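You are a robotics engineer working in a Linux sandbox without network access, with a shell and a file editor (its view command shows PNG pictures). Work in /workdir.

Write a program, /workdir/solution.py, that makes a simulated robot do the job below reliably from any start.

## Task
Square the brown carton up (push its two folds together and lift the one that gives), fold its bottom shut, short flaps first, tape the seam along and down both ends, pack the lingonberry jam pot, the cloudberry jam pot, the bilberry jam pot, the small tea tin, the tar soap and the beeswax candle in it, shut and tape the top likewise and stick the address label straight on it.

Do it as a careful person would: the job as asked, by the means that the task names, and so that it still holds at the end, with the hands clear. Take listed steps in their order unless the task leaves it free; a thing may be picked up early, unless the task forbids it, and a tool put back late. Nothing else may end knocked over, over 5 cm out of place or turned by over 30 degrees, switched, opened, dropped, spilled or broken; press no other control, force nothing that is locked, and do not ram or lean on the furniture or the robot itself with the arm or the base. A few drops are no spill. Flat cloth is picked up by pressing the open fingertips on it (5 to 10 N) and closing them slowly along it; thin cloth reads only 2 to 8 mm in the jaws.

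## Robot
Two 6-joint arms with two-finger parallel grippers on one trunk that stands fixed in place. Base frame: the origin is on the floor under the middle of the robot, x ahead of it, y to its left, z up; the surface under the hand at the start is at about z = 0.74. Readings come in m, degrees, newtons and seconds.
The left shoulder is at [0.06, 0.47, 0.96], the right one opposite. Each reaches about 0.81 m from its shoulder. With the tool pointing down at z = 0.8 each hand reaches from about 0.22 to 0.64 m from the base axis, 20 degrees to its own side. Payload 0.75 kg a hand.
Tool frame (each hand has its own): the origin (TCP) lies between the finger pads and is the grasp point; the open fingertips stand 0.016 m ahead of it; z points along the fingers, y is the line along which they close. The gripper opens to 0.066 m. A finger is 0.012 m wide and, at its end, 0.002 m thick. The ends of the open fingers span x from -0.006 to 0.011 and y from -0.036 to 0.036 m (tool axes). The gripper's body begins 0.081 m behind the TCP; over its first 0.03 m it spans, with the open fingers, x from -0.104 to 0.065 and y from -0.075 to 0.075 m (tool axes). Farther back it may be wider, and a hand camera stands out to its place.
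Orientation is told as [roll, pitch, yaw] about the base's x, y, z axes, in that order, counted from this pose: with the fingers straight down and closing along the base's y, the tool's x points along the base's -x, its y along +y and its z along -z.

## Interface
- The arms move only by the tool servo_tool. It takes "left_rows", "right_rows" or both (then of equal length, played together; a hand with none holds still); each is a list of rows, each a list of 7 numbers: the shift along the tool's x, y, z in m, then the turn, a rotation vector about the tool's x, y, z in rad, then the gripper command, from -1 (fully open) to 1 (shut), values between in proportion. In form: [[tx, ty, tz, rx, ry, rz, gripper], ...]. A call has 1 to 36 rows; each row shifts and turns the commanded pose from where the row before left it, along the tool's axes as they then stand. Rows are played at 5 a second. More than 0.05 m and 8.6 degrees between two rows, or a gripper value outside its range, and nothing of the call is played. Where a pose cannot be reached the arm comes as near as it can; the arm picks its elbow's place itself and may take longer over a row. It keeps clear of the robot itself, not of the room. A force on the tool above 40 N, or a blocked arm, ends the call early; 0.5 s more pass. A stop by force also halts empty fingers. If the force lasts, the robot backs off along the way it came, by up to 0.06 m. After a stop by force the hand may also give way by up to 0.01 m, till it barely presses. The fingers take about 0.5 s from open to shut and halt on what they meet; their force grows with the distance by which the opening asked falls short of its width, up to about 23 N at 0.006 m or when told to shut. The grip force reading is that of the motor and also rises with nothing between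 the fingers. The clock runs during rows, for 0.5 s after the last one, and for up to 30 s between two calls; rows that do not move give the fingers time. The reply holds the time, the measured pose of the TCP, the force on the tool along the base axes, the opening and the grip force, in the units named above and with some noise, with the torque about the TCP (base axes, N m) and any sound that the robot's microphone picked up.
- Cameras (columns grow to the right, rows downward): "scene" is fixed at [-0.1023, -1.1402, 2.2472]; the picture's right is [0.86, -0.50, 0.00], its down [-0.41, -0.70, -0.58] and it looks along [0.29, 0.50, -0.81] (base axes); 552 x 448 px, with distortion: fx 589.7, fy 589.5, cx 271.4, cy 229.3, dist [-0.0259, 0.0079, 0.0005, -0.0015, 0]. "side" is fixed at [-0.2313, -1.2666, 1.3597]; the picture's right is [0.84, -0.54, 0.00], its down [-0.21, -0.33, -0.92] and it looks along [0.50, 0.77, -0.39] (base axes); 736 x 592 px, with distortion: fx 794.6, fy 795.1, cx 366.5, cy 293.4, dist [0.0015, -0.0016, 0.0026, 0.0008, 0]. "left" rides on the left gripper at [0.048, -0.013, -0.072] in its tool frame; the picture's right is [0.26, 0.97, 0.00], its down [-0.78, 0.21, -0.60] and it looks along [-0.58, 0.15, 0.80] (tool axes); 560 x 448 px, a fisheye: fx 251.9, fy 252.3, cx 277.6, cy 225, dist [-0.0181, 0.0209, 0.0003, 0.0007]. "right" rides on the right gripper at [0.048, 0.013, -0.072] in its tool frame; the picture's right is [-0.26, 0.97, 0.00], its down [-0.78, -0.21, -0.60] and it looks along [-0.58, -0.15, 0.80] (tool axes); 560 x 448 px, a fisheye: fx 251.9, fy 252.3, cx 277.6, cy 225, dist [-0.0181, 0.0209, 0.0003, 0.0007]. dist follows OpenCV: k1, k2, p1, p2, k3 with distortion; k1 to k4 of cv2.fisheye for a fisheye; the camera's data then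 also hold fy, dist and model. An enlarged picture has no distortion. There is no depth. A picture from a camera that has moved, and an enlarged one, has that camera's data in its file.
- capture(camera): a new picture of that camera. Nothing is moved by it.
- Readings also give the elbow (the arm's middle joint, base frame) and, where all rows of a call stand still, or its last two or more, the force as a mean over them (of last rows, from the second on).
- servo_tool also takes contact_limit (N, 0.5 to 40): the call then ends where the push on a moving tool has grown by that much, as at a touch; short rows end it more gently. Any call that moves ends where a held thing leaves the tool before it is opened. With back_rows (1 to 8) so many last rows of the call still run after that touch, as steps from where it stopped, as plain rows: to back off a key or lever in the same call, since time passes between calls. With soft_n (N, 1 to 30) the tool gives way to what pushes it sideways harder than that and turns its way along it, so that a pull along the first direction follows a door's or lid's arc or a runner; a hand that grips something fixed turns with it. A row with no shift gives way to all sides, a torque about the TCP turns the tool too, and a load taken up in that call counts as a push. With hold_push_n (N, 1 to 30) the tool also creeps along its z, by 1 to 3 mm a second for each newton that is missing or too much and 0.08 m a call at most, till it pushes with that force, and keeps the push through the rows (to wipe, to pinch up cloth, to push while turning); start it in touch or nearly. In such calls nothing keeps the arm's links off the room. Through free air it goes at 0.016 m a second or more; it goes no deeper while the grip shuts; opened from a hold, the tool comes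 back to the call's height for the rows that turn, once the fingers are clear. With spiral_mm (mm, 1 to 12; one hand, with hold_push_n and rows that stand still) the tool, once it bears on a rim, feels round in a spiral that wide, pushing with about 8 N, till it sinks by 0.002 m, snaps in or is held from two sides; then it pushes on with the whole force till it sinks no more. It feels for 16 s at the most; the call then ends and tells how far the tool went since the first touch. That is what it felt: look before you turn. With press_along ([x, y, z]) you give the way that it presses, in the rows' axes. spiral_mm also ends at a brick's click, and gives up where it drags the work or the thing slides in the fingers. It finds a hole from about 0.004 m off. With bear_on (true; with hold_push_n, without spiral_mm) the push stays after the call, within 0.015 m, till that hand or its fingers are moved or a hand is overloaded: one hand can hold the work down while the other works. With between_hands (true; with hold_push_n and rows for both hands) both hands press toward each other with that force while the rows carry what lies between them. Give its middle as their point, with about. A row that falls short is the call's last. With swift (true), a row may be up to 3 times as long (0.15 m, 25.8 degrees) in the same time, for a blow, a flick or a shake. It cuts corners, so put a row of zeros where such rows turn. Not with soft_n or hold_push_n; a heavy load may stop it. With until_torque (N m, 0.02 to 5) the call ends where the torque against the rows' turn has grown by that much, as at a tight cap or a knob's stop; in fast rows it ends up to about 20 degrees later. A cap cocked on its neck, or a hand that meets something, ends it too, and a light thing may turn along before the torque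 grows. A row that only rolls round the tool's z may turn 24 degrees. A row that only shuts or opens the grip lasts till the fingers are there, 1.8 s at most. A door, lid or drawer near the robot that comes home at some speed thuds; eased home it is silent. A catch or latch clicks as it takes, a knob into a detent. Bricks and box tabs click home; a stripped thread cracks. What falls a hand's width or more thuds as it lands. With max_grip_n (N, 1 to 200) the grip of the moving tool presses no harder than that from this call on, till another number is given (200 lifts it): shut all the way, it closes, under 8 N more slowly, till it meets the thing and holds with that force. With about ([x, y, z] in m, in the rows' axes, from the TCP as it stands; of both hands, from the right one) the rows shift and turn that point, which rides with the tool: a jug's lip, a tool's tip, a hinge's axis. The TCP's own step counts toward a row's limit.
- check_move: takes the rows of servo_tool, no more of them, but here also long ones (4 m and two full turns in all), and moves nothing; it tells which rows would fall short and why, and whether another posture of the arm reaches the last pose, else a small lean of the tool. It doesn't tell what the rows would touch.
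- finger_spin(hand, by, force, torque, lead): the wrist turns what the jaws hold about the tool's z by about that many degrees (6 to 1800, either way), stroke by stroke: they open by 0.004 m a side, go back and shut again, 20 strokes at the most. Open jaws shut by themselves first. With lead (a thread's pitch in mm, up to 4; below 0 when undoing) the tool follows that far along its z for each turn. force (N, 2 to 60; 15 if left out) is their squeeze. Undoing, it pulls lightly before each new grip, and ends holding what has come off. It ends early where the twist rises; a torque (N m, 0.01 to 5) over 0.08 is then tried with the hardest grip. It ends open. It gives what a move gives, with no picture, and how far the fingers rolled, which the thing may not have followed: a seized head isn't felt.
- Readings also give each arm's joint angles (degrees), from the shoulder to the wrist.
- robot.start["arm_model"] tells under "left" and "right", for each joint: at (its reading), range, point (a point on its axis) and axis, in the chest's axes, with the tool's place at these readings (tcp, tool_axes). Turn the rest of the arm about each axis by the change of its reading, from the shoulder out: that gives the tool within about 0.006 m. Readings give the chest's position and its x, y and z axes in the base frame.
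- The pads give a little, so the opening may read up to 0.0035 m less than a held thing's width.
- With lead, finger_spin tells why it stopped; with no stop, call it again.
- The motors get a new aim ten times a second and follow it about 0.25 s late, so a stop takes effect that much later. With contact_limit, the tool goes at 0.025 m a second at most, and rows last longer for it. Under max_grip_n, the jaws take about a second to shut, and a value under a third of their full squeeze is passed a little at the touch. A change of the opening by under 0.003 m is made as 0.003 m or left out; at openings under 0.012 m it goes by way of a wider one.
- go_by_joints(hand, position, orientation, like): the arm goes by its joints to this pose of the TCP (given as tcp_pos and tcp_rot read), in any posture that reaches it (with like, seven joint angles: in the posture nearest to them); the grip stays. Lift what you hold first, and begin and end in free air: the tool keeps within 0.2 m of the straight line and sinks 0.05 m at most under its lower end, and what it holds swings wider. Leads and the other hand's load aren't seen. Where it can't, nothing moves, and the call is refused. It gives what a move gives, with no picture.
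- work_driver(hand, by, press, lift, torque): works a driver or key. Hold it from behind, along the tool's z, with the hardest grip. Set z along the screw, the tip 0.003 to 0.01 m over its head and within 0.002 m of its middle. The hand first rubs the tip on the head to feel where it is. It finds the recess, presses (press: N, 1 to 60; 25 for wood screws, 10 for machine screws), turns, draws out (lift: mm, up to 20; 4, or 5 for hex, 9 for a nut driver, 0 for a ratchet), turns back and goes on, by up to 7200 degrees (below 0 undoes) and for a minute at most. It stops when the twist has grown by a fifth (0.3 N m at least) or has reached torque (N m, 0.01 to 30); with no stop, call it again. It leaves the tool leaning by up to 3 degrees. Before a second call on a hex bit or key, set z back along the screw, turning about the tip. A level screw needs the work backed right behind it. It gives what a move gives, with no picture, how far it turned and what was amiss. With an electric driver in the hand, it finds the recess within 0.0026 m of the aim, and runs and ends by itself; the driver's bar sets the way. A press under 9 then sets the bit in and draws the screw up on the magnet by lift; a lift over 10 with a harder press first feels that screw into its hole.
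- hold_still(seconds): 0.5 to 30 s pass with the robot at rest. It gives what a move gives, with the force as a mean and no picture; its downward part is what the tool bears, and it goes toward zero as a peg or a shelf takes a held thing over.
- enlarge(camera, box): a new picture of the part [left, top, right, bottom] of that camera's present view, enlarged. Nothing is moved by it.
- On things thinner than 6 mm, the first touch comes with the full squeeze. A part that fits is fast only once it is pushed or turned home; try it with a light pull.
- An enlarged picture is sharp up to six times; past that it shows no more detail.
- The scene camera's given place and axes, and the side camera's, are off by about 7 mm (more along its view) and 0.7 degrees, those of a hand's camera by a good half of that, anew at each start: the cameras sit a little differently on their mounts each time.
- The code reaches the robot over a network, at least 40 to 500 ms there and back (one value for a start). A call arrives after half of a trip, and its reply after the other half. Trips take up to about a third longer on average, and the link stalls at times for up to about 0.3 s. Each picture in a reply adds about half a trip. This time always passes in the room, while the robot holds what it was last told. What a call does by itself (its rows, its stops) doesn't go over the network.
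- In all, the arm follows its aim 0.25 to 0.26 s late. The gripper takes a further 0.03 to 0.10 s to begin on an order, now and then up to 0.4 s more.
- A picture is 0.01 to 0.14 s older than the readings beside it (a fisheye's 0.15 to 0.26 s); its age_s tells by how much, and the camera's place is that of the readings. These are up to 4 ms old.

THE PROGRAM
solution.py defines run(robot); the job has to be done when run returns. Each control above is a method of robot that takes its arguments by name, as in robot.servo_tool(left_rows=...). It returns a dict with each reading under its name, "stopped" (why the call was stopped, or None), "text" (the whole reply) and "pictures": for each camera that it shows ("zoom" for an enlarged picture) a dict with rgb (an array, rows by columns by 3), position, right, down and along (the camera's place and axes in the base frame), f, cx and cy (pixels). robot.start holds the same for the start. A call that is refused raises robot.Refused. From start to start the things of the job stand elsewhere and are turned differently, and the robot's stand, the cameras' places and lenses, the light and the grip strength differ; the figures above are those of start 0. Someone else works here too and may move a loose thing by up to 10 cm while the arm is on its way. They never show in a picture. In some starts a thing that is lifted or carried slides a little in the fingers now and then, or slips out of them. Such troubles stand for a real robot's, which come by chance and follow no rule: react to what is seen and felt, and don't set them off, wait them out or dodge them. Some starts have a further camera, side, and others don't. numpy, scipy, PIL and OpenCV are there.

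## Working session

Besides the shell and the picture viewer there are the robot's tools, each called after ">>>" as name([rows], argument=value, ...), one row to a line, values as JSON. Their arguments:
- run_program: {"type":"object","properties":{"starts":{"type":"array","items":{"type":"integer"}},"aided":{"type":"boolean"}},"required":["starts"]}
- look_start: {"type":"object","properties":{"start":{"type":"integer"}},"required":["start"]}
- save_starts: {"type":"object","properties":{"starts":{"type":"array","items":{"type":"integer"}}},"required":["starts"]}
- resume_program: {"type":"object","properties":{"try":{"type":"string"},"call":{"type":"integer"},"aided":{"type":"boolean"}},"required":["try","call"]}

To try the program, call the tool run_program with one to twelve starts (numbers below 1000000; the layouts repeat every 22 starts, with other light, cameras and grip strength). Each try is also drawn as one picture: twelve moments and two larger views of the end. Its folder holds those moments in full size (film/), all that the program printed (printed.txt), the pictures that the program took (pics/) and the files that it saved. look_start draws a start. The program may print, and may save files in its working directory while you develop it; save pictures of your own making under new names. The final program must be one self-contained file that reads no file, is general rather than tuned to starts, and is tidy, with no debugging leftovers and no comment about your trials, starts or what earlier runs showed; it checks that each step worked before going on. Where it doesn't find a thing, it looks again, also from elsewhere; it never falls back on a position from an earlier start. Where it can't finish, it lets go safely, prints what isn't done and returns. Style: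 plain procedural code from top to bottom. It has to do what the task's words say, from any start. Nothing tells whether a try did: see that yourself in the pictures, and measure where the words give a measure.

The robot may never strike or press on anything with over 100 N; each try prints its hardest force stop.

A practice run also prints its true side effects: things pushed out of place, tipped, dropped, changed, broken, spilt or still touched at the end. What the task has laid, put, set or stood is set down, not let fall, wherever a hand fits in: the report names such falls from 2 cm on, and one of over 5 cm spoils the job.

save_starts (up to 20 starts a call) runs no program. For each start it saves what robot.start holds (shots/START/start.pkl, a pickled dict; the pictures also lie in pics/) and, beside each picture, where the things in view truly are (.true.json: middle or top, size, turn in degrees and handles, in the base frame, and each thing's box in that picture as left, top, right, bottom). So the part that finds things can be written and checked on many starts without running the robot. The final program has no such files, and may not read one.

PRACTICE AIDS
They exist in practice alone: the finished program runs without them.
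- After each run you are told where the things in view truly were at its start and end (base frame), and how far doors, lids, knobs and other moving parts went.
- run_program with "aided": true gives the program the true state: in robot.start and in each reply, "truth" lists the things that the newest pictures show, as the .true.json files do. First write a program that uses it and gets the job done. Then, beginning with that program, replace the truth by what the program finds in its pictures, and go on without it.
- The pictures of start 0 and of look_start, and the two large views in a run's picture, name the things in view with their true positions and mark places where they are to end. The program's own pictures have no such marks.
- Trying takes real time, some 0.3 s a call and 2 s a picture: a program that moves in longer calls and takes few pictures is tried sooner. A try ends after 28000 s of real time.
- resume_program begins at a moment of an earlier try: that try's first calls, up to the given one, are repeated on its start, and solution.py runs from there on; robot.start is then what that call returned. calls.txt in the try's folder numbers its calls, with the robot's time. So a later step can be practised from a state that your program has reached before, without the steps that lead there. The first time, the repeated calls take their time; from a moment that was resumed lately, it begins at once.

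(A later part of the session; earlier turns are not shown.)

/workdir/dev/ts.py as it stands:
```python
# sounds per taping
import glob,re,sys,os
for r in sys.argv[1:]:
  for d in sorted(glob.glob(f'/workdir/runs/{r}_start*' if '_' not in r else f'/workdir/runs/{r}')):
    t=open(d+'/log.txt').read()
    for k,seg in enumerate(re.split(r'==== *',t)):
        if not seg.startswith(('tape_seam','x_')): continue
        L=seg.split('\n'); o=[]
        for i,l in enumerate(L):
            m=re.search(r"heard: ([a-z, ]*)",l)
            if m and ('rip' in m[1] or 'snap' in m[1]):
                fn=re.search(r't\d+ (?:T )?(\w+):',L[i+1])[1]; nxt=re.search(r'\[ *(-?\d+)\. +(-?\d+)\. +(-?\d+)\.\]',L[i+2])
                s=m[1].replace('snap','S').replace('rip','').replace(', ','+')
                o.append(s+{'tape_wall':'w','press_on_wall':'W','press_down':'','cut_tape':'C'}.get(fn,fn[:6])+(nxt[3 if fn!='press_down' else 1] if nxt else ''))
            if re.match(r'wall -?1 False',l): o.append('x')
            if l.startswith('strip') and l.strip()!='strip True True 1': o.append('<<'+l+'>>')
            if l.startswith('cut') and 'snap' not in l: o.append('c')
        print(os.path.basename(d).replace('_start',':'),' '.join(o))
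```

>>> run_program(starts=[106,110,122,128,129,114,121,104,119,126], aided=true)

```text
start 106: the program ran to its end; ended at 834 s after 484 calls; force stops 1, the hardest at 49 N; side effects: parcel right is still touched; picture: runs/121_start106/film.png
truly, at the start (base frame, m): lingonberry jam pot middle [0.42, 0.288, 0.771], turned 4.0 degrees; brown carton inside top [0.458, -0.125, 0.818], turned -90.0 degrees; cloudberry jam pot middle [0.563, 0.017, 0.771], turned -25.0 degrees; bilberry jam pot middle [0.456, 0.163, 0.771], turned 16.0 degrees; small tea tin middle [0.453, 0.034, 0.774], turned 106.0 degrees; tar soap middle [0.547, 0.107, 0.753], turned 64.0 degrees; beeswax candle middle [0.331, 0.109, 0.769], turned 136.0 degrees; address label middle [0.655, 0.13, 0.815], turned -90.0 degrees; brown carton left bottom flap middle [0.418, -0.095, 0.748], turned to 0.0 degrees (shut 90.0, open 0.0); brown carton front bottom flap middle [0.414, -0.125, 0.742], turned to 0.0 degrees (shut 90.0, open 0.0); brown carton back bottom flap middle [0.414, -0.275, 0.751], turned to 0.0 degrees (shut 90.0, open 0.0); brown carton left wall middle [0.5, -0.095, 0.748], turned to 2.0 degrees (shut 90.0, open 0.0); brown carton right bottom flap middle [0.417, -0.305, 0.744], turned to -0.0 degrees (shut 90.0, open 0.0); brown carton back wall middle [0.5, -0.275, 0.751], turned to 178.0 degrees (shut 90.0, open 0.0); brown carton right wall middle [0.5, -0.305, 0.744], turned to 2.0 degrees (shut 90.0, open 0.0); label feeder middle [0.681, 0.13, 0.777], turned -90.0 degrees
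truly, at the end (base frame, m): brown carton middle [0.279, 0.02, 0.86], turned -180.0 degrees; lingonberry jam pot middle [0.42, 0.288, 0.771], turned 4.0 degrees; brown carton inside top [0.271, -0.056, 0.901], turned -180.0 degrees; cloudberry jam pot middle [0.562, -0.713, 0.771], turned -40.0 degrees; bilberry jam pot middle [0.529, 0.302, 0.771], turned 31.0 degrees; small tea tin middle [0.631, -0.632, 0.774], turned 93.0 degrees; tar soap middle [0.384, 0.381, 0.753], turned 82.0 degrees; beeswax candle middle [0.483, -0.656, 0.769], turned 136.0 degrees; address label middle [0.655, 0.13, 0.815], turned -90.0 degrees; red tape gun middle [0.543, -0.533, 0.769], turned 11.0 degrees; brown carton front bottom flap middle [0.264, -0.01, 0.93], turned to 51.9 degrees (shut 90.0, open 0.0); brown carton back wall middle [0.28, -0.133, 0.86], turned to 90.1 degrees (shut 90.0, open 0.0); brown carton left bottom flap middle [0.337, -0.056, 0.92], turned to 87.1 degrees (shut 90.0, open 0.0); brown carton back bottom flap middle [0.265, -0.103, 0.93], turned to 51.9 degrees (shut 90.0, open 0.0); brown carton left wall middle [0.384, -0.056, 0.883], turned to 89.9 degrees (shut 90.0, open 0.0); brown carton right bottom flap middle [0.203, -0.057, 0.891], turned to 87.1 degrees (shut 90.0, open 0.0)
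truly, parts that move: brown carton left bottom flap turns from 90 (shut) to 0 (open) degrees: 0 at the start, 0 to 105.8 on the way, 87.1 at the end; brown carton front bottom flap turns from 90 (shut) to 0 (open) degrees: 0 at the start, -1.6 to 90.3 on the way, 51.9 at the end; brown carton back bottom flap turns from 90 (shut) to 0 (open) degrees: 0 at the start, -7.9 to 90.3 on the way, 51.9 at the end; brown carton left wall turns from 90 (shut) to 0 (open) degrees: 2 at the start, 2 to 100.7 on the way, 89.9 at the end; brown carton right bottom flap turns from 90 (shut) to 0 (open) degrees: -0 at the start, -0.1 to 111.5 on the way, 87.1 at the end; brown carton back wall turns from 90 (shut) to 0 (open) degrees: 178 at the start, 45 to 178 on the way, 90.1 at the end; brown carton right wall turns from 90 (shut) to 0 (open) degrees: 2 at the start, 2 to 135 on the way, 87.7 at the end; brown carton right top flap turns from 90 (shut) to 0 (open) degrees: -0 at the start, -0 to -0 on the way, -0 at the end
GAVE UP tape_seam the tape does not take on an end wall

start 110: the program ran to its end; ended at 885 s after 515 calls; force stops 1, the hardest at 40 N; side effects: none; picture: runs/121_start110/film.png
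truly, at the start (base frame, m): brown carton middle [0.508, -0.404, 0.742], turned -84.0 degrees; lingonberry jam pot middle [0.489, -0.037, 0.771], turned 61.0 degrees; brown carton inside top [0.466, -0.408, 0.818], turned -84.0 degrees; cloudberry jam pot middle [0.441, 0.077, 0.771], turned 95.0 degrees; bilberry jam pot middle [0.554, -0.177, 0.771], turned 4.0 degrees; small tea tin middle [0.429, -0.203, 0.774], turned 118.0 degrees; tar soap middle [0.326, 0.108, 0.753], turned 143.0 degrees; beeswax candle middle [0.387, -0.046, 0.769], turned 60.0 degrees; address label middle [0.599, -0.046, 0.815], turned -94.0 degrees; brown carton left bottom flap middle [0.423, -0.383, 0.748], turned to 0.0 degrees (shut 90.0, open 0.0); brown carton front bottom flap middle [0.422, -0.413, 0.742], turned to 0.0 degrees (shut 90.0, open 0.0); brown carton left wall middle [0.505, -0.374, 0.748], turned to 2.0 degrees (shut 90.0, open 0.0); brown carton back bottom flap middle [0.437, -0.562, 0.751], turned to 0.0 degrees (shut 90.0, open 0.0); brown carton right bottom flap middle [0.444, -0.592, 0.744], turned to -0.0 degrees (shut 90.0, open 0.0); brown carton back wall middle [0.523, -0.553, 0.751], turned to 178.0 degrees (shut 90.0, open 0.0); brown carton left top flap middle [0.587, -0.366, 0.748], turned to 0.0 degrees (shut 90.0, open 0.0)
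truly, at the end (base frame, m): brown carton middle [0.301, -0.037, 0.864], turned 176.0 degrees; lingonberry jam pot middle [0.357, -0.916, 0.771], turned 46.0 degrees; brown carton inside top [0.295, -0.113, 0.906], turned 176.0 degrees; cloudberry jam pot middle [0.466, -0.881, 0.771], turned 81.0 degrees; bilberry jam pot middle [0.318, -0.709, 0.771], turned 19.0 degrees; small tea tin middle [0.303, -0.845, 0.774], turned 177.0 degrees; tar soap middle [0.534, 0.112, 0.753], turned 75.0 degrees; beeswax candle middle [0.309, -0.626, 0.769], turned 44.0 degrees; address label middle [0.599, -0.046, 0.815], turned -94.0 degrees; brown carton back bottom flap middle [0.286, -0.159, 0.935], turned to 52.8 degrees (shut 90.0, open 0.0); brown carton back wall middle [0.284, -0.189, 0.864], turned to 92.2 degrees (shut 90.0, open 0.0); brown carton left bottom flap middle [0.361, -0.117, 0.909], turned to 88.7 degrees (shut 90.0, open 0.0); brown carton left wall middle [0.399, -0.122, 0.864], turned to 87.8 degrees (shut 90.0, open 0.0); brown carton back top flap middle [0.284, -0.189, 0.778], turned to 0.1 degrees (shut 90.0, open 0.0); brown carton front bottom flap middle [0.299, -0.067, 0.935], turned to 52.8 degrees (shut 90.0, open 0.0); brown carton right bottom flap middle [0.224, -0.109, 0.909], turned to 88.7 degrees (shut 90.0, open 0.0)
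truly, parts that move: brown carton left bottom flap turns from 90 (shut) to 0 (open) degrees: 0 at the start, 0 to 107.6 on the way, 88.7 at the end; brown carton front bottom flap turns from 90 (shut) to 0 (open) degrees: 0 at the start, -2.3 to 90.3 on the way, 52.8 at the end; brown carton left wall turns from 90 (shut) to 0 (open) degrees: 2 at the start, 2 to 133.2 on the way, 87.8 at the end; brown carton back bottom flap turns from 90 (shut) to 0 (open) degrees: 0 at the start, -4.8 to 90.3 on the way, 52.8 at the end; brown carton right bottom flap turns from 90 (shut) to 0 (open) degrees: -0 at the start, -0.1 to 111.1 on the way, 88.7 at the end; brown carton back wall turns from 90 (shut) to 0 (open) degrees: 178 at the start, 46.8 to 178 on the way, 92.2 at the end; brown carton left top flap turns from 90 (shut) to 0 (open) degrees: 0 at the start, 0 to 0 on the way, 0 at the end; brown carton back top flap turns from 90 (shut) to 0 (open) degrees: 0 at the start, -2.6 to 0.5 on the way, 0.1 at the end
GAVE UP tape_seam the tape does not take on an end wall

start 122: the program ran to its end; ended at 900 s after 495 calls; force stops 1, the hardest at 49 N; side effects: parcel right is still touched; picture: runs/121_start122/film.png
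truly, at the start (base frame, m): brown carton middle [0.496, -0.14, 0.742], turned -109.0 degrees; lingonberry jam pot middle [0.539, 0.046, 0.771], turned 123.0 degrees; brown carton inside top [0.456, -0.126, 0.818], turned -109.0 degrees; cloudberry jam pot middle [0.525, 0.288, 0.771], turned 69.0 degrees; bilberry jam pot middle [0.454, 0.052, 0.771], turned -130.0 degrees; small tea tin middle [0.648, 0.26, 0.774], turned -132.0 degrees; tar soap middle [0.534, 0.144, 0.753], turned 32.0 degrees; beeswax candle middle [0.381, 0.239, 0.769], turned 56.0 degrees; address label middle [0.655, 0.13, 0.815], turned -90.0 degrees; brown carton left bottom flap middle [0.428, -0.085, 0.748], turned to 0.0 degrees (shut 90.0, open 0.0); brown carton front bottom flap middle [0.415, -0.112, 0.742], turned to 0.0 degrees (shut 90.0, open 0.0); brown carton back bottom flap middle [0.365, -0.253, 0.751], turned to 0.0 degrees (shut 90.0, open 0.0); brown carton right bottom flap middle [0.359, -0.283, 0.744], turned to -0.0 degrees (shut 90.0, open 0.0); brown carton left wall middle [0.506, -0.112, 0.748], turned to 2.0 degrees (shut 90.0, open 0.0); brown carton back wall middle [0.447, -0.282, 0.751], turned to 178.0 degrees (shut 90.0, open 0.0); brown carton right wall middle [0.437, -0.31, 0.744], turned to 2.0 degrees (shut 90.0, open 0.0)
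truly, at the end (base frame, m): brown carton middle [0.32, -0.017, 0.868], turned 165.0 degrees; lingonberry jam pot middle [0.51, -0.714, 0.771], turned 140.0 degrees; brown carton inside top [0.293, -0.091, 0.906], turned 165.0 degrees; cloudberry jam pot middle [0.525, 0.288, 0.771], turned 69.0 degrees; bilberry jam pot middle [0.597, -0.661, 0.771], turned -114.0 degrees; small tea tin middle [0.648, 0.26, 0.774], turned -132.0 degrees; tar soap middle [0.609, 0.356, 0.762], turned -3.0 degrees; beeswax candle middle [0.397, 0.256, 0.769], turned 72.0 degrees; address label middle [0.655, 0.13, 0.815], turned -90.0 degrees; red tape gun middle [0.565, -0.545, 0.769], turned 36.0 degrees; brown carton back bottom flap middle [0.27, -0.134, 0.931], turned to 52.8 degrees (shut 90.0, open 0.0); brown carton back wall middle [0.275, -0.163, 0.86], turned to 92.4 degrees (shut 90.0, open 0.0); brown carton front bottom flap middle [0.299, -0.046, 0.937], turned to 52.7 degrees (shut 90.0, open 0.0); brown carton left bottom flap middle [0.355, -0.106, 0.921], turned to 88.7 degrees (shut 90.0, open 0.0); brown carton left wall middle [0.399, -0.118, 0.883], turned to 87.6 degrees (shut 90.0, open 0.0); brown carton back top flap middle [0.292, -0.162, 0.775], turned to 2.9 degrees (shut 90.0, open 0.0)
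truly, parts that move: brown carton left bottom flap turns from 90 (shut) to 0 (open) degrees: 0 at the start, 0 to 105.7 on the way, 88.7 at the end; brown carton front bottom flap turns from 90 (shut) to 0 (open) degrees: 0 at the start, 0 to 90.3 on the way, 52.7 at the end; brown carton back bottom flap turns from 90 (shut) to 0 (open) degrees: 0 at the start, -5.1 to 90.3 on the way, 52.8 at the end; brown carton right bottom flap turns from 90 (shut) to 0 (open) degrees: -0 at the start, -0.1 to 109.9 on the way, 88.7 at the end; brown carton left wall turns from 90 (shut) to 0 (open) degrees: 2 at the start, 2 to 101.2 on the way, 87.6 at the end; brown carton back wall turns from 90 (shut) to 0 (open) degrees: 178 at the start, 45 to 178 on the way, 92.4 at the end; brown carton right wall turns from 90 (shut) to 0 (open) degrees: 2 at the start, 2 to 135 on the way, 87.6 at the end; brown carton right top flap turns from 90 (shut) to 0 (open) degrees: -0 at the start, -0.1 to -0 on the way, -0 at the end
GAVE UP tape_seam the tape does not take on an end wall

start 128: the program ran to its end; ended at 853 s after 525 calls; force stops 0; side effects: none; picture: runs/121_start128/film.png
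truly, at the start (base frame, m): brown carton middle [0.5, -0.125, 0.742], turned -90.0 degrees; lingonberry jam pot middle [0.42, 0.288, 0.771], turned 4.0 degrees; brown carton inside top [0.458, -0.125, 0.818], turned -90.0 degrees; cloudberry jam pot middle [0.563, 0.017, 0.771], turned -25.0 degrees; bilberry jam pot middle [0.456, 0.163, 0.771], turned 16.0 degrees; small tea tin middle [0.453, 0.034, 0.774], turned 106.0 degrees; tar soap middle [0.547, 0.107, 0.753], turned 64.0 degrees; beeswax candle middle [0.331, 0.109, 0.769], turned 136.0 degrees; address label middle [0.655, 0.13, 0.815], turned -90.0 degrees; brown carton left bottom flap middle [0.418, -0.095, 0.748], turned to 0.0 degrees (shut 90.0, open 0.0); brown carton front bottom flap middle [0.414, -0.125, 0.742], turned to 0.0 degrees (shut 90.0, open 0.0); brown carton back bottom flap middle [0.414, -0.275, 0.751], turned to 0.0 degrees (shut 90.0, open 0.0); label feeder middle [0.681, 0.13, 0.777], turned -90.0 degrees; brown carton left wall middle [0.5, -0.095, 0.748], turned to 2.0 degrees (shut 90.0, open 0.0); brown carton right bottom flap middle [0.417, -0.305, 0.744], turned to -0.0 degrees (shut 90.0, open 0.0); brown carton back wall middle [0.5, -0.275, 0.751], turned to 178.0 degrees (shut 90.0, open 0.0)
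truly, at the end (base frame, m): brown carton middle [0.366, -0.023, 0.864], turned 180.0 degrees; lingonberry jam pot middle [0.42, 0.288, 0.771], turned 4.0 degrees; brown carton inside top [0.366, -0.099, 0.906], turned 180.0 degrees; cloudberry jam pot middle [0.541, -0.725, 0.771], turned -25.0 degrees; bilberry jam pot middle [0.531, 0.267, 0.771], turned 31.0 degrees; small tea tin middle [0.603, -0.648, 0.774], turned 93.0 degrees; tar soap middle [0.5, 0.383, 0.753], turned 66.0 degrees; beeswax candle middle [0.476, -0.657, 0.769], turned 136.0 degrees; address label middle [0.655, 0.13, 0.815], turned -90.0 degrees; brown carton back bottom flap middle [0.36, -0.146, 0.935], turned to 52.9 degrees (shut 90.0, open 0.0); brown carton back wall middle [0.359, -0.176, 0.864], turned to 92.4 degrees (shut 90.0, open 0.0); red tape gun middle [0.561, -0.535, 0.769], turned 12.0 degrees; brown carton front bottom flap middle [0.366, -0.053, 0.935], turned to 52.8 degrees (shut 90.0, open 0.0); brown carton back top flap middle [0.359, -0.177, 0.778], turned to -0.7 degrees (shut 90.0, open 0.0); brown carton right bottom flap middle [0.294, -0.101, 0.909], turned to 88.7 degrees (shut 90.0, open 0.0); brown carton left bottom flap middle [0.431, -0.098, 0.909], turned to 88.7 degrees (shut 90.0, open 0.0)
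truly, parts that move: brown carton left bottom flap turns from 90 (shut) to 0 (open) degrees: 0 at the start, 0 to 104.4 on the way, 88.7 at the end; brown carton front bottom flap turns from 90 (shut) to 0 (open) degrees: 0 at the start, 0 to 90.3 on the way, 52.8 at the end; brown carton back bottom flap turns from 90 (shut) to 0 (open) degrees: 0 at the start, -5.5 to 90.3 on the way, 52.9 at the end; brown carton left wall turns from 90 (shut) to 0 (open) degrees: 2 at the start, 2 to 100.3 on the way, 87.4 at the end; brown carton right bottom flap turns from 90 (shut) to 0 (open) degrees: -0 at the start, -0 to 109.3 on the way, 88.7 at the end; brown carton back wall turns from 90 (shut) to 0 (open) degrees: 178 at the start, 45 to 178 on the way, 92.4 at the end; brown carton right wall turns from 90 (shut) to 0 (open) degrees: 2 at the start, 2 to 135 on the way, 87.6 at the end; brown carton right top flap turns from 90 (shut) to 0 (open) degrees: -0 at the start, -0 to -0 on the way, 0 at the end
GAVE UP tape_seam the tape does not take on an end wall

start 129: the program ran to its end; ended at 842 s after 504 calls; force stops 0; side effects: none; picture: runs/121_start129/film.png
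truly, at the start (base frame, m): brown carton middle [0.529, -0.319, 0.742], turned -105.0 degrees; lingonberry jam pot middle [0.477, -0.13, 0.771], turned -88.0 degrees; brown carton inside top [0.489, -0.308, 0.818], turned -105.0 degrees; cloudberry jam pot middle [0.302, 0.094, 0.771], turned -23.0 degrees; bilberry jam pot middle [0.36, -0.067, 0.771], turned -125.0 degrees; small tea tin middle [0.446, 0.027, 0.774], turned 123.0 degrees; tar soap middle [0.271, -0.003, 0.753], turned 175.0 degrees; beeswax candle middle [0.581, 0.095, 0.769], turned 163.0 degrees; address label middle [0.573, -0.021, 0.815], turned -95.0 degrees; brown carton left bottom flap middle [0.458, -0.268, 0.748], turned to 0.0 degrees (shut 90.0, open 0.0); label feeder middle [0.599, -0.023, 0.777], turned -95.0 degrees; brown carton front bottom flap middle [0.446, -0.296, 0.742], turned to 0.0 degrees (shut 90.0, open 0.0); brown carton back bottom flap middle [0.407, -0.441, 0.751], turned to 0.0 degrees (shut 90.0, open 0.0); brown carton left wall middle [0.537, -0.29, 0.748], turned to 2.0 degrees (shut 90.0, open 0.0); brown carton right bottom flap middle [0.403, -0.471, 0.744], turned to -0.0 degrees (shut 90.0, open 0.0); brown carton back wall middle [0.49, -0.464, 0.751], turned to 178.0 degrees (shut 90.0, open 0.0)
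truly, at the end (base frame, m): brown carton middle [0.363, -0.045, 0.864], turned 175.0 degrees; lingonberry jam pot middle [0.526, 0.188, 0.771], turned -104.0 degrees; brown carton inside top [0.356, -0.122, 0.906], turned 175.0 degrees; cloudberry jam pot middle [0.293, -0.616, 0.771], turned -8.0 degrees; bilberry jam pot middle [0.403, -0.906, 0.771], turned -139.0 degrees; small tea tin middle [0.458, -0.826, 0.774], turned 138.0 degrees; tar soap middle [0.302, -0.855, 0.753], turned -150.0 degrees; beeswax candle middle [0.581, 0.095, 0.769], turned 163.0 degrees; address label middle [0.573, -0.021, 0.815], turned -95.0 degrees; brown carton back bottom flap middle [0.348, -0.168, 0.935], turned to 52.8 degrees (shut 90.0, open 0.0); brown carton back wall middle [0.345, -0.198, 0.864], turned to 91.8 degrees (shut 90.0, open 0.0); brown carton left bottom flap middle [0.422, -0.127, 0.909], turned to 88.5 degrees (shut 90.0, open 0.0); brown carton back top flap middle [0.345, -0.197, 0.778], turned to 1.5 degrees (shut 90.0, open 0.0); brown carton right bottom flap middle [0.285, -0.117, 0.909], turned to 88.5 degrees (shut 90.0, open 0.0); red tape gun middle [0.505, -0.707, 0.769], turned 13.0 degrees; brown carton left wall middle [0.46, -0.131, 0.864], turned to 88.2 degrees (shut 90.0, open 0.0)
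truly, parts that move: brown carton left bottom flap turns from 90 (shut) to 0 (open) degrees: 0 at the start, 0 to 105.9 on the way, 88.5 at the end; brown carton front bottom flap turns from 90 (shut) to 0 (open) degrees: 0 at the start, -1.2 to 90.3 on the way, 52.7 at the end; brown carton back bottom flap turns from 90 (shut) to 0 (open) degrees: 0 at the start, -4.8 to 90.3 on the way, 52.8 at the end; brown carton left wall turns from 90 (shut) to 0 (open) degrees: 2 at the start, 2 to 135 on the way, 88.2 at the end; brown carton right bottom flap turns from 90 (shut) to 0 (open) degrees: -0 at the start, -0.1 to 109 on the way, 88.5 at the end; brown carton back wall turns from 90 (shut) to 0 (open) degrees: 178 at the start, 45 to 178 on the way, 91.8 at the end; brown carton back top flap turns from 90 (shut) to 0 (open) degrees: 0 at the start, -3.4 to 1.5 on the way, 1.5 at the end; brown carton right wall turns from 90 (shut) to 0 (open) degrees: 2 at the start, 2 to 90.4 on the way, 88.2 at the end
GAVE UP tape_seam the tape does not take on an end wall

start 114: the program ran to its end; ended at 1871 s after 838 calls; force stops 32, the hardest at 60 N; side effects: none; picture: runs/121_start114/film.png
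truly, at the start (base frame, m): brown carton middle [0.429, -0.24, 0.742], turned -86.0 degrees; lingonberry jam pot middle [0.429, 0.048, 0.771], turned 14.0 degrees; brown carton inside top [0.387, -0.243, 0.818], turned -86.0 degrees; cloudberry jam pot middle [0.343, 0.161, 0.771], turned -66.0 degrees; bilberry jam pot middle [0.479, 0.16, 0.771], turned 138.0 degrees; small tea tin middle [0.445, 0.278, 0.774], turned 19.0 degrees; tar soap middle [0.314, 0.086, 0.753], turned -7.0 degrees; beeswax candle middle [0.415, -0.06, 0.769], turned -37.0 degrees; address label middle [0.545, 0.032, 0.815], turned -110.0 degrees; brown carton left bottom flap middle [0.345, -0.215, 0.748], turned to 0.0 degrees (shut 90.0, open 0.0); brown carton front bottom flap middle [0.343, -0.245, 0.742], turned to 0.0 degrees (shut 90.0, open 0.0); brown carton left wall middle [0.427, -0.21, 0.748], turned to 2.0 degrees (shut 90.0, open 0.0); brown carton back bottom flap middle [0.353, -0.395, 0.751], turned to 0.0 degrees (shut 90.0, open 0.0); brown carton left top flap middle [0.509, -0.205, 0.748], turned to 0.0 degrees (shut 90.0, open 0.0); label feeder middle [0.57, 0.023, 0.777], turned -110.0 degrees; brown carton back wall middle [0.439, -0.39, 0.751], turned to 178.0 degrees (shut 90.0, open 0.0)
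truly, at the end (base frame, m): brown carton middle [0.34, -0.01, 0.79], turned -12.0 degrees; lingonberry jam pot middle [0.381, -0.137, 0.779], turned 2.0 degrees; brown carton inside top [0.323, -0.085, 0.748], turned -12.0 degrees; cloudberry jam pot middle [0.255, -0.104, 0.779], turned 71.0 degrees; bilberry jam pot middle [0.393, -0.067, 0.779], turned 140.0 degrees; small tea tin middle [0.26, -0.032, 0.781], turned 87.0 degrees; tar soap middle [0.329, -0.052, 0.756], turned 80.0 degrees; beeswax candle middle [0.326, -0.116, 0.772], turned -8.0 degrees; address label middle [0.545, 0.032, 0.815], turned -110.0 degrees; red tape gun middle [0.486, -0.606, 0.769], turned 7.0 degrees; brown carton back top flap middle [0.314, -0.159, 0.876], turned to 3.2 degrees (shut 90.0, open 0.0); brown carton front top flap middle [0.338, -0.017, 0.875], turned to 11.5 degrees (shut 90.0, open 0.0); brown carton back wall middle [0.313, -0.161, 0.79], turned to 92.6 degrees (shut 90.0, open 0.0); brown carton right top flap middle [0.43, -0.108, 0.872], turned to 1.4 degrees (shut 90.0, open 0.0); brown carton left top flap middle [0.221, -0.063, 0.872], turned to -1.4 degrees (shut 90.0, open 0.0)
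truly, parts that move: brown carton left bottom flap turns from 90 (shut) to 0 (open) degrees: 0 at the start, 0 to 107.5 on the way, 89.7 at the end; brown carton front bottom flap turns from 90 (shut) to 0 (open) degrees: 0 at the start, -8.7 to 90.3 on the way, 90 at the end; brown carton left wall turns from 90 (shut) to 0 (open) degrees: 2 at the start, 2 to 98.2 on the way, 87.4 at the end; brown carton back bottom flap turns from 90 (shut) to 0 (open) degrees: 0 at the start, -4.1 to 90.3 on the way, 90 at the end; brown carton left top flap turns from 90 (shut) to 0 (open) degrees: 0 at the start, -1.5 to 3.2 on the way, -1.4 at the end; brown carton back wall turns from 90 (shut) to 0 (open) degrees: 178 at the start, 45 to 178 on the way, 92.6 at the end; brown carton right bottom flap turns from 90 (shut) to 0 (open) degrees: -0 at the start, -0 to 111 on the way, 89.7 at the end; brown carton right wall turns from 90 (shut) to 0 (open) degrees: 2 at the start, 2 to 135 on the way, 87.4 at the end
GAVE UP shut_top the flaps could not be shut

start 121: the program ran to its end; ended at 705 s after 440 calls; force stops 0; side effects: none; picture: runs/121_start121/film.png
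truly, at the start (base frame, m): brown carton middle [0.463, -0.125, 0.742], turned -96.0 degrees; lingonberry jam pot middle [0.582, 0.04, 0.771], turned -177.0 degrees; brown carton inside top [0.422, -0.121, 0.818], turned -96.0 degrees; cloudberry jam pot middle [0.36, 0.078, 0.771], turned 178.0 degrees; bilberry jam pot middle [0.352, 0.171, 0.771], turned 70.0 degrees; small tea tin middle [0.45, 0.185, 0.774], turned -1.0 degrees; tar soap middle [0.494, 0.282, 0.753], turned -86.0 degrees; beeswax candle middle [0.452, 0.042, 0.769], turned -46.0 degrees; address label middle [0.626, 0.159, 0.815], turned -93.0 degrees; brown carton left bottom flap middle [0.384, -0.087, 0.748], turned to 0.0 degrees (shut 90.0, open 0.0); brown carton front bottom flap middle [0.377, -0.117, 0.742], turned to 0.0 degrees (shut 90.0, open 0.0); brown carton back bottom flap middle [0.363, -0.266, 0.751], turned to 0.0 degrees (shut 90.0, open 0.0); brown carton left wall middle [0.466, -0.095, 0.748], turned to 2.0 degrees (shut 90.0, open 0.0); brown carton right bottom flap middle [0.364, -0.296, 0.744], turned to -0.0 degrees (shut 90.0, open 0.0); brown carton back wall middle [0.449, -0.274, 0.751], turned to 178.0 degrees (shut 90.0, open 0.0); brown carton right wall middle [0.446, -0.305, 0.744], turned to 2.0 degrees (shut 90.0, open 0.0)
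truly, at the end (base frame, m): brown carton middle [0.32, -0.058, 0.864], turned 173.0 degrees; lingonberry jam pot middle [0.582, 0.04, 0.771], turned -177.0 degrees; brown carton inside top [0.31, -0.134, 0.906], turned 173.0 degrees; cloudberry jam pot middle [0.357, -0.601, 0.771], turned -166.0 degrees; bilberry jam pot middle [0.387, 0.257, 0.771], turned 54.0 degrees; small tea tin middle [0.598, 0.339, 0.774], turned -2.0 degrees; tar soap middle [0.494, 0.282, 0.753], turned -86.0 degrees; beeswax candle middle [0.462, -0.623, 0.769], turned -32.0 degrees; address label middle [0.626, 0.159, 0.815], turned -93.0 degrees; brown carton back bottom flap middle [0.301, -0.18, 0.936], turned to 52.2 degrees (shut 90.0, open 0.0); brown carton back wall middle [0.297, -0.21, 0.864], turned to 91.2 degrees (shut 90.0, open 0.0); red tape gun middle [0.512, -0.524, 0.769], turned -19.0 degrees; brown carton left bottom flap middle [0.377, -0.142, 0.91], turned to 88.0 degrees (shut 90.0, open 0.0); brown carton left wall middle [0.415, -0.148, 0.864], turned to 88.8 degrees (shut 90.0, open 0.0); brown carton back top flap middle [0.297, -0.211, 0.778], turned to -0.6 degrees (shut 90.0, open 0.0); brown carton right bottom flap middle [0.24, -0.126, 0.91], turned to 88.0 degrees (shut 90.0, open 0.0)
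truly, parts that move: brown carton left bottom flap turns from 90 (shut) to 0 (open) degrees: 0 at the start, -0.1 to 104.1 on the way, 88 at the end; brown carton front bottom flap turns from 90 (shut) to 0 (open) degrees: 0 at the start, -1.3 to 90.3 on the way, 52.1 at the end; brown carton back bottom flap turns from 90 (shut) to 0 (open) degrees: 0 at the start, -7.6 to 90.3 on the way, 52.2 at the end; brown carton left wall turns from 90 (shut) to 0 (open) degrees: 2 at the start, 2 to 100.4 on the way, 88.8 at the end; brown carton right bottom flap turns from 90 (shut) to 0 (open) degrees: -0 at the start, -2 to 110.7 on the way, 88 at the end; brown carton back wall turns from 90 (shut) to 0 (open) degrees: 178 at the start, 45 to 178 on the way, 91.2 at the end; brown carton right wall turns from 90 (shut) to 0 (open) degrees: 2 at the start, 2 to 135 on the way, 88.8 at the end; brown carton right top flap turns from 90 (shut) to 0 (open) degrees: -0 at the start, -0.1 to -0 on the way, -0 at the end
GAVE UP tape_seam the tape does not take on an end wall

start 104: the program ran to its end; ended at 785 s after 512 calls; force stops 0; side effects: none; picture: runs/121_start104/film.png
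truly, at the start (base frame, m): lingonberry jam pot middle [0.635, -0.071, 0.771], turned -163.0 degrees; brown carton inside top [0.464, -0.285, 0.818], turned -82.0 degrees; cloudberry jam pot middle [0.554, 0.18, 0.771], turned -22.0 degrees; bilberry jam pot middle [0.41, 0.236, 0.771], turned 92.0 degrees; small tea tin middle [0.388, -0.095, 0.774], turned -105.0 degrees; tar soap middle [0.426, 0.106, 0.753], turned 177.0 degrees; beeswax candle middle [0.508, 0.078, 0.769], turned 49.0 degrees; address label middle [0.626, 0.045, 0.815], turned -81.0 degrees; brown carton left bottom flap middle [0.42, -0.26, 0.748], turned to 0.0 degrees (shut 90.0, open 0.0); brown carton front bottom flap middle [0.42, -0.291, 0.742], turned to 0.0 degrees (shut 90.0, open 0.0); brown carton left wall middle [0.501, -0.249, 0.748], turned to 2.0 degrees (shut 90.0, open 0.0); brown carton left top flap middle [0.583, -0.238, 0.748], turned to 0.0 degrees (shut 90.0, open 0.0); label feeder middle [0.652, 0.049, 0.777], turned -81.0 degrees; brown carton back bottom flap middle [0.441, -0.439, 0.751], turned to 0.0 degrees (shut 90.0, open 0.0); brown carton front top flap middle [0.591, -0.267, 0.742], turned to 0.0 degrees (shut 90.0, open 0.0); brown carton back wall middle [0.526, -0.427, 0.751], turned to 178.0 degrees (shut 90.0, open 0.0)
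truly, at the end (base frame, m): brown carton middle [0.361, -0.043, 0.864], turned 161.0 degrees; lingonberry jam pot middle [0.448, -0.84, 0.771], turned -178.0 degrees; brown carton inside top [0.336, -0.116, 0.906], turned 161.0 degrees; cloudberry jam pot middle [0.596, 0.212, 0.771], turned -22.0 degrees; bilberry jam pot middle [0.409, 0.257, 0.771], turned 107.0 degrees; small tea tin middle [0.347, -0.614, 0.774], turned -45.0 degrees; tar soap middle [0.517, -0.749, 0.753], turned -142.0 degrees; beeswax candle middle [0.399, -0.749, 0.769], turned 82.0 degrees; address label middle [0.626, 0.045, 0.815], turned -81.0 degrees; brown carton back bottom flap middle [0.316, -0.158, 0.935], turned to 52.8 degrees (shut 90.0, open 0.0); brown carton back wall middle [0.306, -0.186, 0.864], turned to 92.2 degrees (shut 90.0, open 0.0); brown carton left bottom flap middle [0.399, -0.136, 0.909], turned to 88.7 degrees (shut 90.0, open 0.0); brown carton left wall middle [0.434, -0.15, 0.864], turned to 87.8 degrees (shut 90.0, open 0.0); brown carton back top flap middle [0.307, -0.183, 0.778], turned to 5.3 degrees (shut 90.0, open 0.0); brown carton front bottom flap middle [0.351, -0.072, 0.935], turned to 52.8 degrees (shut 90.0, open 0.0); brown carton right bottom flap middle [0.268, -0.094, 0.909], turned to 88.7 degrees (shut 90.0, open 0.0)
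truly, parts that move: brown carton left bottom flap turns from 90 (shut) to 0 (open) degrees: 0 at the start, 0 to 107.2 on the way, 88.7 at the end; brown carton front bottom flap turns from 90 (shut) to 0 (open) degrees: 0 at the start, -1.6 to 90.3 on the way, 52.8 at the end; brown carton left wall turns from 90 (shut) to 0 (open) degrees: 2 at the start, 2 to 98.1 on the way, 87.8 at the end; brown carton left top flap turns from 90 (shut) to 0 (open) degrees: 0 at the start, 0 to 0.2 on the way, 0.2 at the end; brown carton back bottom flap turns from 90 (shut) to 0 (open) degrees: 0 at the start, -4.8 to 90.3 on the way, 52.8 at the end; brown carton front top flap turns from 90 (shut) to 0 (open) degrees: 0 at the start, -0.1 to 1.2 on the way, 0.5 at the end; brown carton back wall turns from 90 (shut) to 0 (open) degrees: 178 at the start, 45 to 178 on the way, 92.2 at the end; brown carton right bottom flap turns from 90 (shut) to 0 (open) degrees: -0 at the start, -0.2 to 110.9 on the way, 88.7 at the end
GAVE UP tape_seam the tape does not take on an end wall

start 119: the program ran to its end; ended at 697 s after 432 calls; force stops 0; side effects: none; picture: runs/121_start119/film.png
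truly, at the start (base frame, m): brown carton middle [0.448, -0.206, 0.742], turned -69.0 degrees; lingonberry jam pot middle [0.614, -0.046, 0.771], turned -141.0 degrees; brown carton inside top [0.409, -0.222, 0.818], turned -69.0 degrees; cloudberry jam pot middle [0.404, 0.085, 0.771], turned 140.0 degrees; bilberry jam pot middle [0.515, 0.242, 0.771], turned -14.0 degrees; small tea tin middle [0.416, 0.276, 0.774], turned -126.0 degrees; tar soap middle [0.399, -0.024, 0.753], turned -167.0 degrees; beeswax candle middle [0.315, 0.12, 0.769], turned 53.0 degrees; address label middle [0.643, 0.073, 0.815], turned -79.0 degrees; brown carton left bottom flap middle [0.36, -0.208, 0.748], turned to 0.0 degrees (shut 90.0, open 0.0); brown carton front bottom flap middle [0.367, -0.238, 0.742], turned to 0.0 degrees (shut 90.0, open 0.0); brown carton left wall middle [0.437, -0.178, 0.748], turned to 2.0 degrees (shut 90.0, open 0.0); brown carton back bottom flap middle [0.422, -0.377, 0.751], turned to 0.0 degrees (shut 90.0, open 0.0); brown carton left top flap middle [0.514, -0.148, 0.748], turned to 0.0 degrees (shut 90.0, open 0.0); brown carton back wall middle [0.502, -0.346, 0.751], turned to 178.0 degrees (shut 90.0, open 0.0); brown carton front top flap middle [0.528, -0.175, 0.742], turned to 0.0 degrees (shut 90.0, open 0.0)
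truly, at the end (base frame, m): brown carton middle [0.302, -0.046, 0.864], turned 176.0 degrees; lingonberry jam pot middle [0.637, -0.509, 0.771], turned 100.0 degrees; brown carton inside top [0.297, -0.123, 0.906], turned 176.0 degrees; cloudberry jam pot middle [0.447, -0.689, 0.771], turned 155.0 degrees; bilberry jam pot middle [0.515, 0.242, 0.771], turned -14.0 degrees; small tea tin middle [0.416, 0.276, 0.774], turned -126.0 degrees; tar soap middle [0.565, -0.722, 0.753], turned -113.0 degrees; beeswax candle middle [0.352, -0.663, 0.769], turned 53.0 degrees; address label middle [0.643, 0.073, 0.815], turned -79.0 degrees; brown carton back bottom flap middle [0.288, -0.168, 0.935], turned to 52.8 degrees (shut 90.0, open 0.0); brown carton back wall middle [0.286, -0.199, 0.864], turned to 92.4 degrees (shut 90.0, open 0.0); red tape gun middle [0.522, -0.59, 0.769], turned -7.0 degrees; brown carton left bottom flap middle [0.363, -0.126, 0.909], turned to 88.7 degrees (shut 90.0, open 0.0); brown carton left wall middle [0.401, -0.13, 0.864], turned to 87.6 degrees (shut 90.0, open 0.0); brown carton back top flap middle [0.286, -0.199, 0.778], turned to -0.3 degrees (shut 90.0, open 0.0); brown carton right bottom flap middle [0.226, -0.119, 0.909], turned to 88.7 degrees (shut 90.0, open 0.0)
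truly, parts that move: brown carton left bottom flap turns from 90 (shut) to 0 (open) degrees: 0 at the start, 0 to 106.9 on the way, 88.7 at the end; brown carton front bottom flap turns from 90 (shut) to 0 (open) degrees: 0 at the start, -0.5 to 90.3 on the way, 52.7 at the end; brown carton left wall turns from 90 (shut) to 0 (open) degrees: 2 at the start, 2 to 101.2 on the way, 87.6 at the end; brown carton back bottom flap turns from 90 (shut) to 0 (open) degrees: 0 at the start, -5 to 90.3 on the way, 52.8 at the end; brown carton left top flap turns from 90 (shut) to 0 (open) degrees: 0 at the start, 0 to 0 on the way, -0 at the end; brown carton back wall turns from 90 (shut) to 0 (open) degrees: 178 at the start, 45 to 178 on the way, 92.4 at the end; brown carton front top flap turns from 90 (shut) to 0 (open) degrees: 0 at the start, 0 to 0.7 on the way, 0.7 at the end; brown carton right bottom flap turns from 90 (shut) to 0 (open) degrees: -0 at the start, -0 to 112.4 on the way, 88.7 at the end
GAVE UP tape_seam the tape does not take on an end wall

start 126: the program ran to its end; ended at 834 s after 525 calls; force stops 0; side effects: none; picture: runs/121_start126/film.png
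truly, at the start (base frame, m): brown carton middle [0.506, -0.279, 0.742], turned -82.0 degrees; lingonberry jam pot middle [0.635, -0.071, 0.771], turned -163.0 degrees; brown carton inside top [0.464, -0.285, 0.818], turned -82.0 degrees; cloudberry jam pot middle [0.554, 0.18, 0.771], turned -22.0 degrees; bilberry jam pot middle [0.41, 0.236, 0.771], turned 92.0 degrees; small tea tin middle [0.388, -0.095, 0.774], turned -105.0 degrees; tar soap middle [0.426, 0.106, 0.753], turned 177.0 degrees; beeswax candle middle [0.508, 0.078, 0.769], turned 49.0 degrees; address label middle [0.626, 0.045, 0.815], turned -81.0 degrees; brown carton left bottom flap middle [0.42, -0.26, 0.748], turned to 0.0 degrees (shut 90.0, open 0.0); brown carton front bottom flap middle [0.42, -0.291, 0.742], turned to 0.0 degrees (shut 90.0, open 0.0); label feeder middle [0.652, 0.049, 0.777], turned -81.0 degrees; brown carton left wall middle [0.501, -0.249, 0.748], turned to 2.0 degrees (shut 90.0, open 0.0); brown carton back bottom flap middle [0.441, -0.439, 0.751], turned to 0.0 degrees (shut 90.0, open 0.0); brown carton left top flap middle [0.583, -0.238, 0.748], turned to 0.0 degrees (shut 90.0, open 0.0); brown carton front top flap middle [0.591, -0.267, 0.742], turned to 0.0 degrees (shut 90.0, open 0.0)
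truly, at the end (base frame, m): brown carton middle [0.392, -0.037, 0.864], turned 165.0 degrees; lingonberry jam pot middle [0.448, -0.841, 0.771], turned -179.0 degrees; brown carton inside top [0.373, -0.112, 0.906], turned 165.0 degrees; cloudberry jam pot middle [0.59, 0.212, 0.771], turned -22.0 degrees; bilberry jam pot middle [0.407, 0.256, 0.771], turned 107.0 degrees; small tea tin middle [0.349, -0.615, 0.774], turned -46.0 degrees; tar soap middle [0.518, -0.748, 0.753], turned -137.0 degrees; beeswax candle middle [0.399, -0.752, 0.769], turned 79.0 degrees; address label middle [0.626, 0.045, 0.815], turned -81.0 degrees; brown carton back bottom flap middle [0.356, -0.155, 0.935], turned to 52.9 degrees (shut 90.0, open 0.0); brown carton back wall middle [0.348, -0.185, 0.864], turned to 92.4 degrees (shut 90.0, open 0.0); brown carton left bottom flap middle [0.437, -0.127, 0.909], turned to 88.7 degrees (shut 90.0, open 0.0); brown carton left wall middle [0.474, -0.138, 0.864], turned to 87.6 degrees (shut 90.0, open 0.0); brown carton back top flap middle [0.349, -0.181, 0.778], turned to 5.4 degrees (shut 90.0, open 0.0); brown carton front bottom flap middle [0.385, -0.067, 0.935], turned to 52.8 degrees (shut 90.0, open 0.0); brown carton right bottom flap middle [0.303, -0.095, 0.909], turned to 88.7 degrees (shut 90.0, open 0.0)
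truly, parts that move: brown carton left bottom flap turns from 90 (shut) to 0 (open) degrees: 0 at the start, 0 to 104.1 on the way, 88.7 at the end; brown carton front bottom flap turns from 90 (shut) to 0 (open) degrees: 0 at the start, -1.2 to 90.3 on the way, 52.8 at the end; brown carton left wall turns from 90 (shut) to 0 (open) degrees: 2 at the start, 2 to 97 on the way, 87.6 at the end; brown carton back bottom flap turns from 90 (shut) to 0 (open) degrees: 0 at the start, -6.2 to 90.3 on the way, 52.9 at the end; brown carton left top flap turns from 90 (shut) to 0 (open) degrees: 0 at the start, 0 to 0.5 on the way, 0.5 at the end; brown carton front top flap turns from 90 (shut) to 0 (open) degrees: 0 at the start, 0 to 1.2 on the way, 0.4 at the end; brown carton right bottom flap turns from 90 (shut) to 0 (open) degrees: -0 at the start, -0.1 to 108.2 on the way, 88.7 at the end; brown carton back wall turns from 90 (shut) to 0 (open) degrees: 178 at the start, 45 to 178 on the way, 92.4 at the end
GAVE UP tape_seam the tape does not take on an end wall
```

```bash
cd /workdir; python3 dev/ts.py 121; grep -l "GAVE UP\|Traceback" runs/121_*/log.txt runs/121_*/printed.txt; grep -h "GAVE UP" runs/121_*/log.txt
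```

```text
121:104 x x x x x x x
121:106 x x x x x x x
121:110 x x x x x x x
121:114 W w w lay_st  64 37 25 12 -3 -26 -46 -59 -73 -97 W w SC
121:119 x x x x x x x
121:121 x x x x x x x
121:122 x x x x x x x
121:126 x x x x x x x
121:128 x x x x x x x
121:129 x x x x x x x
runs/121_start104/log.txt
runs/121_start106/log.txt
runs/121_start110/log.txt
runs/121_start114/log.txt
runs/121_start119/log.txt
runs/121_start121/log.txt
runs/121_start122/log.txt
runs/121_start126/log.txt
runs/121_start128/log.txt
runs/121_start129/log.txt
runs/121_start104/printed.txt
runs/121_start106/printed.txt
runs/121_start110/printed.txt
runs/121_start114/printed.txt
runs/121_start119/printed.txt
runs/121_start121/printed.txt
runs/121_start122/printed.txt
runs/121_start126/printed.txt
runs/121_start128/printed.txt
runs/121_start129/printed.txt
GAVE UP the tape does not take on an end wall
GAVE UP the tape does not take on an end wall
GAVE UP the tape does not take on an end wall
GAVE UP the flaps could not be shut
GAVE UP the tape does not take on an end wall
GAVE UP the tape does not take on an end wall
GAVE UP the tape does not take on an end wall
GAVE UP the tape does not take on an end wall
GAVE UP the tape does not take on an end wall
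GAVE UP the tape does not take on an end wall
```

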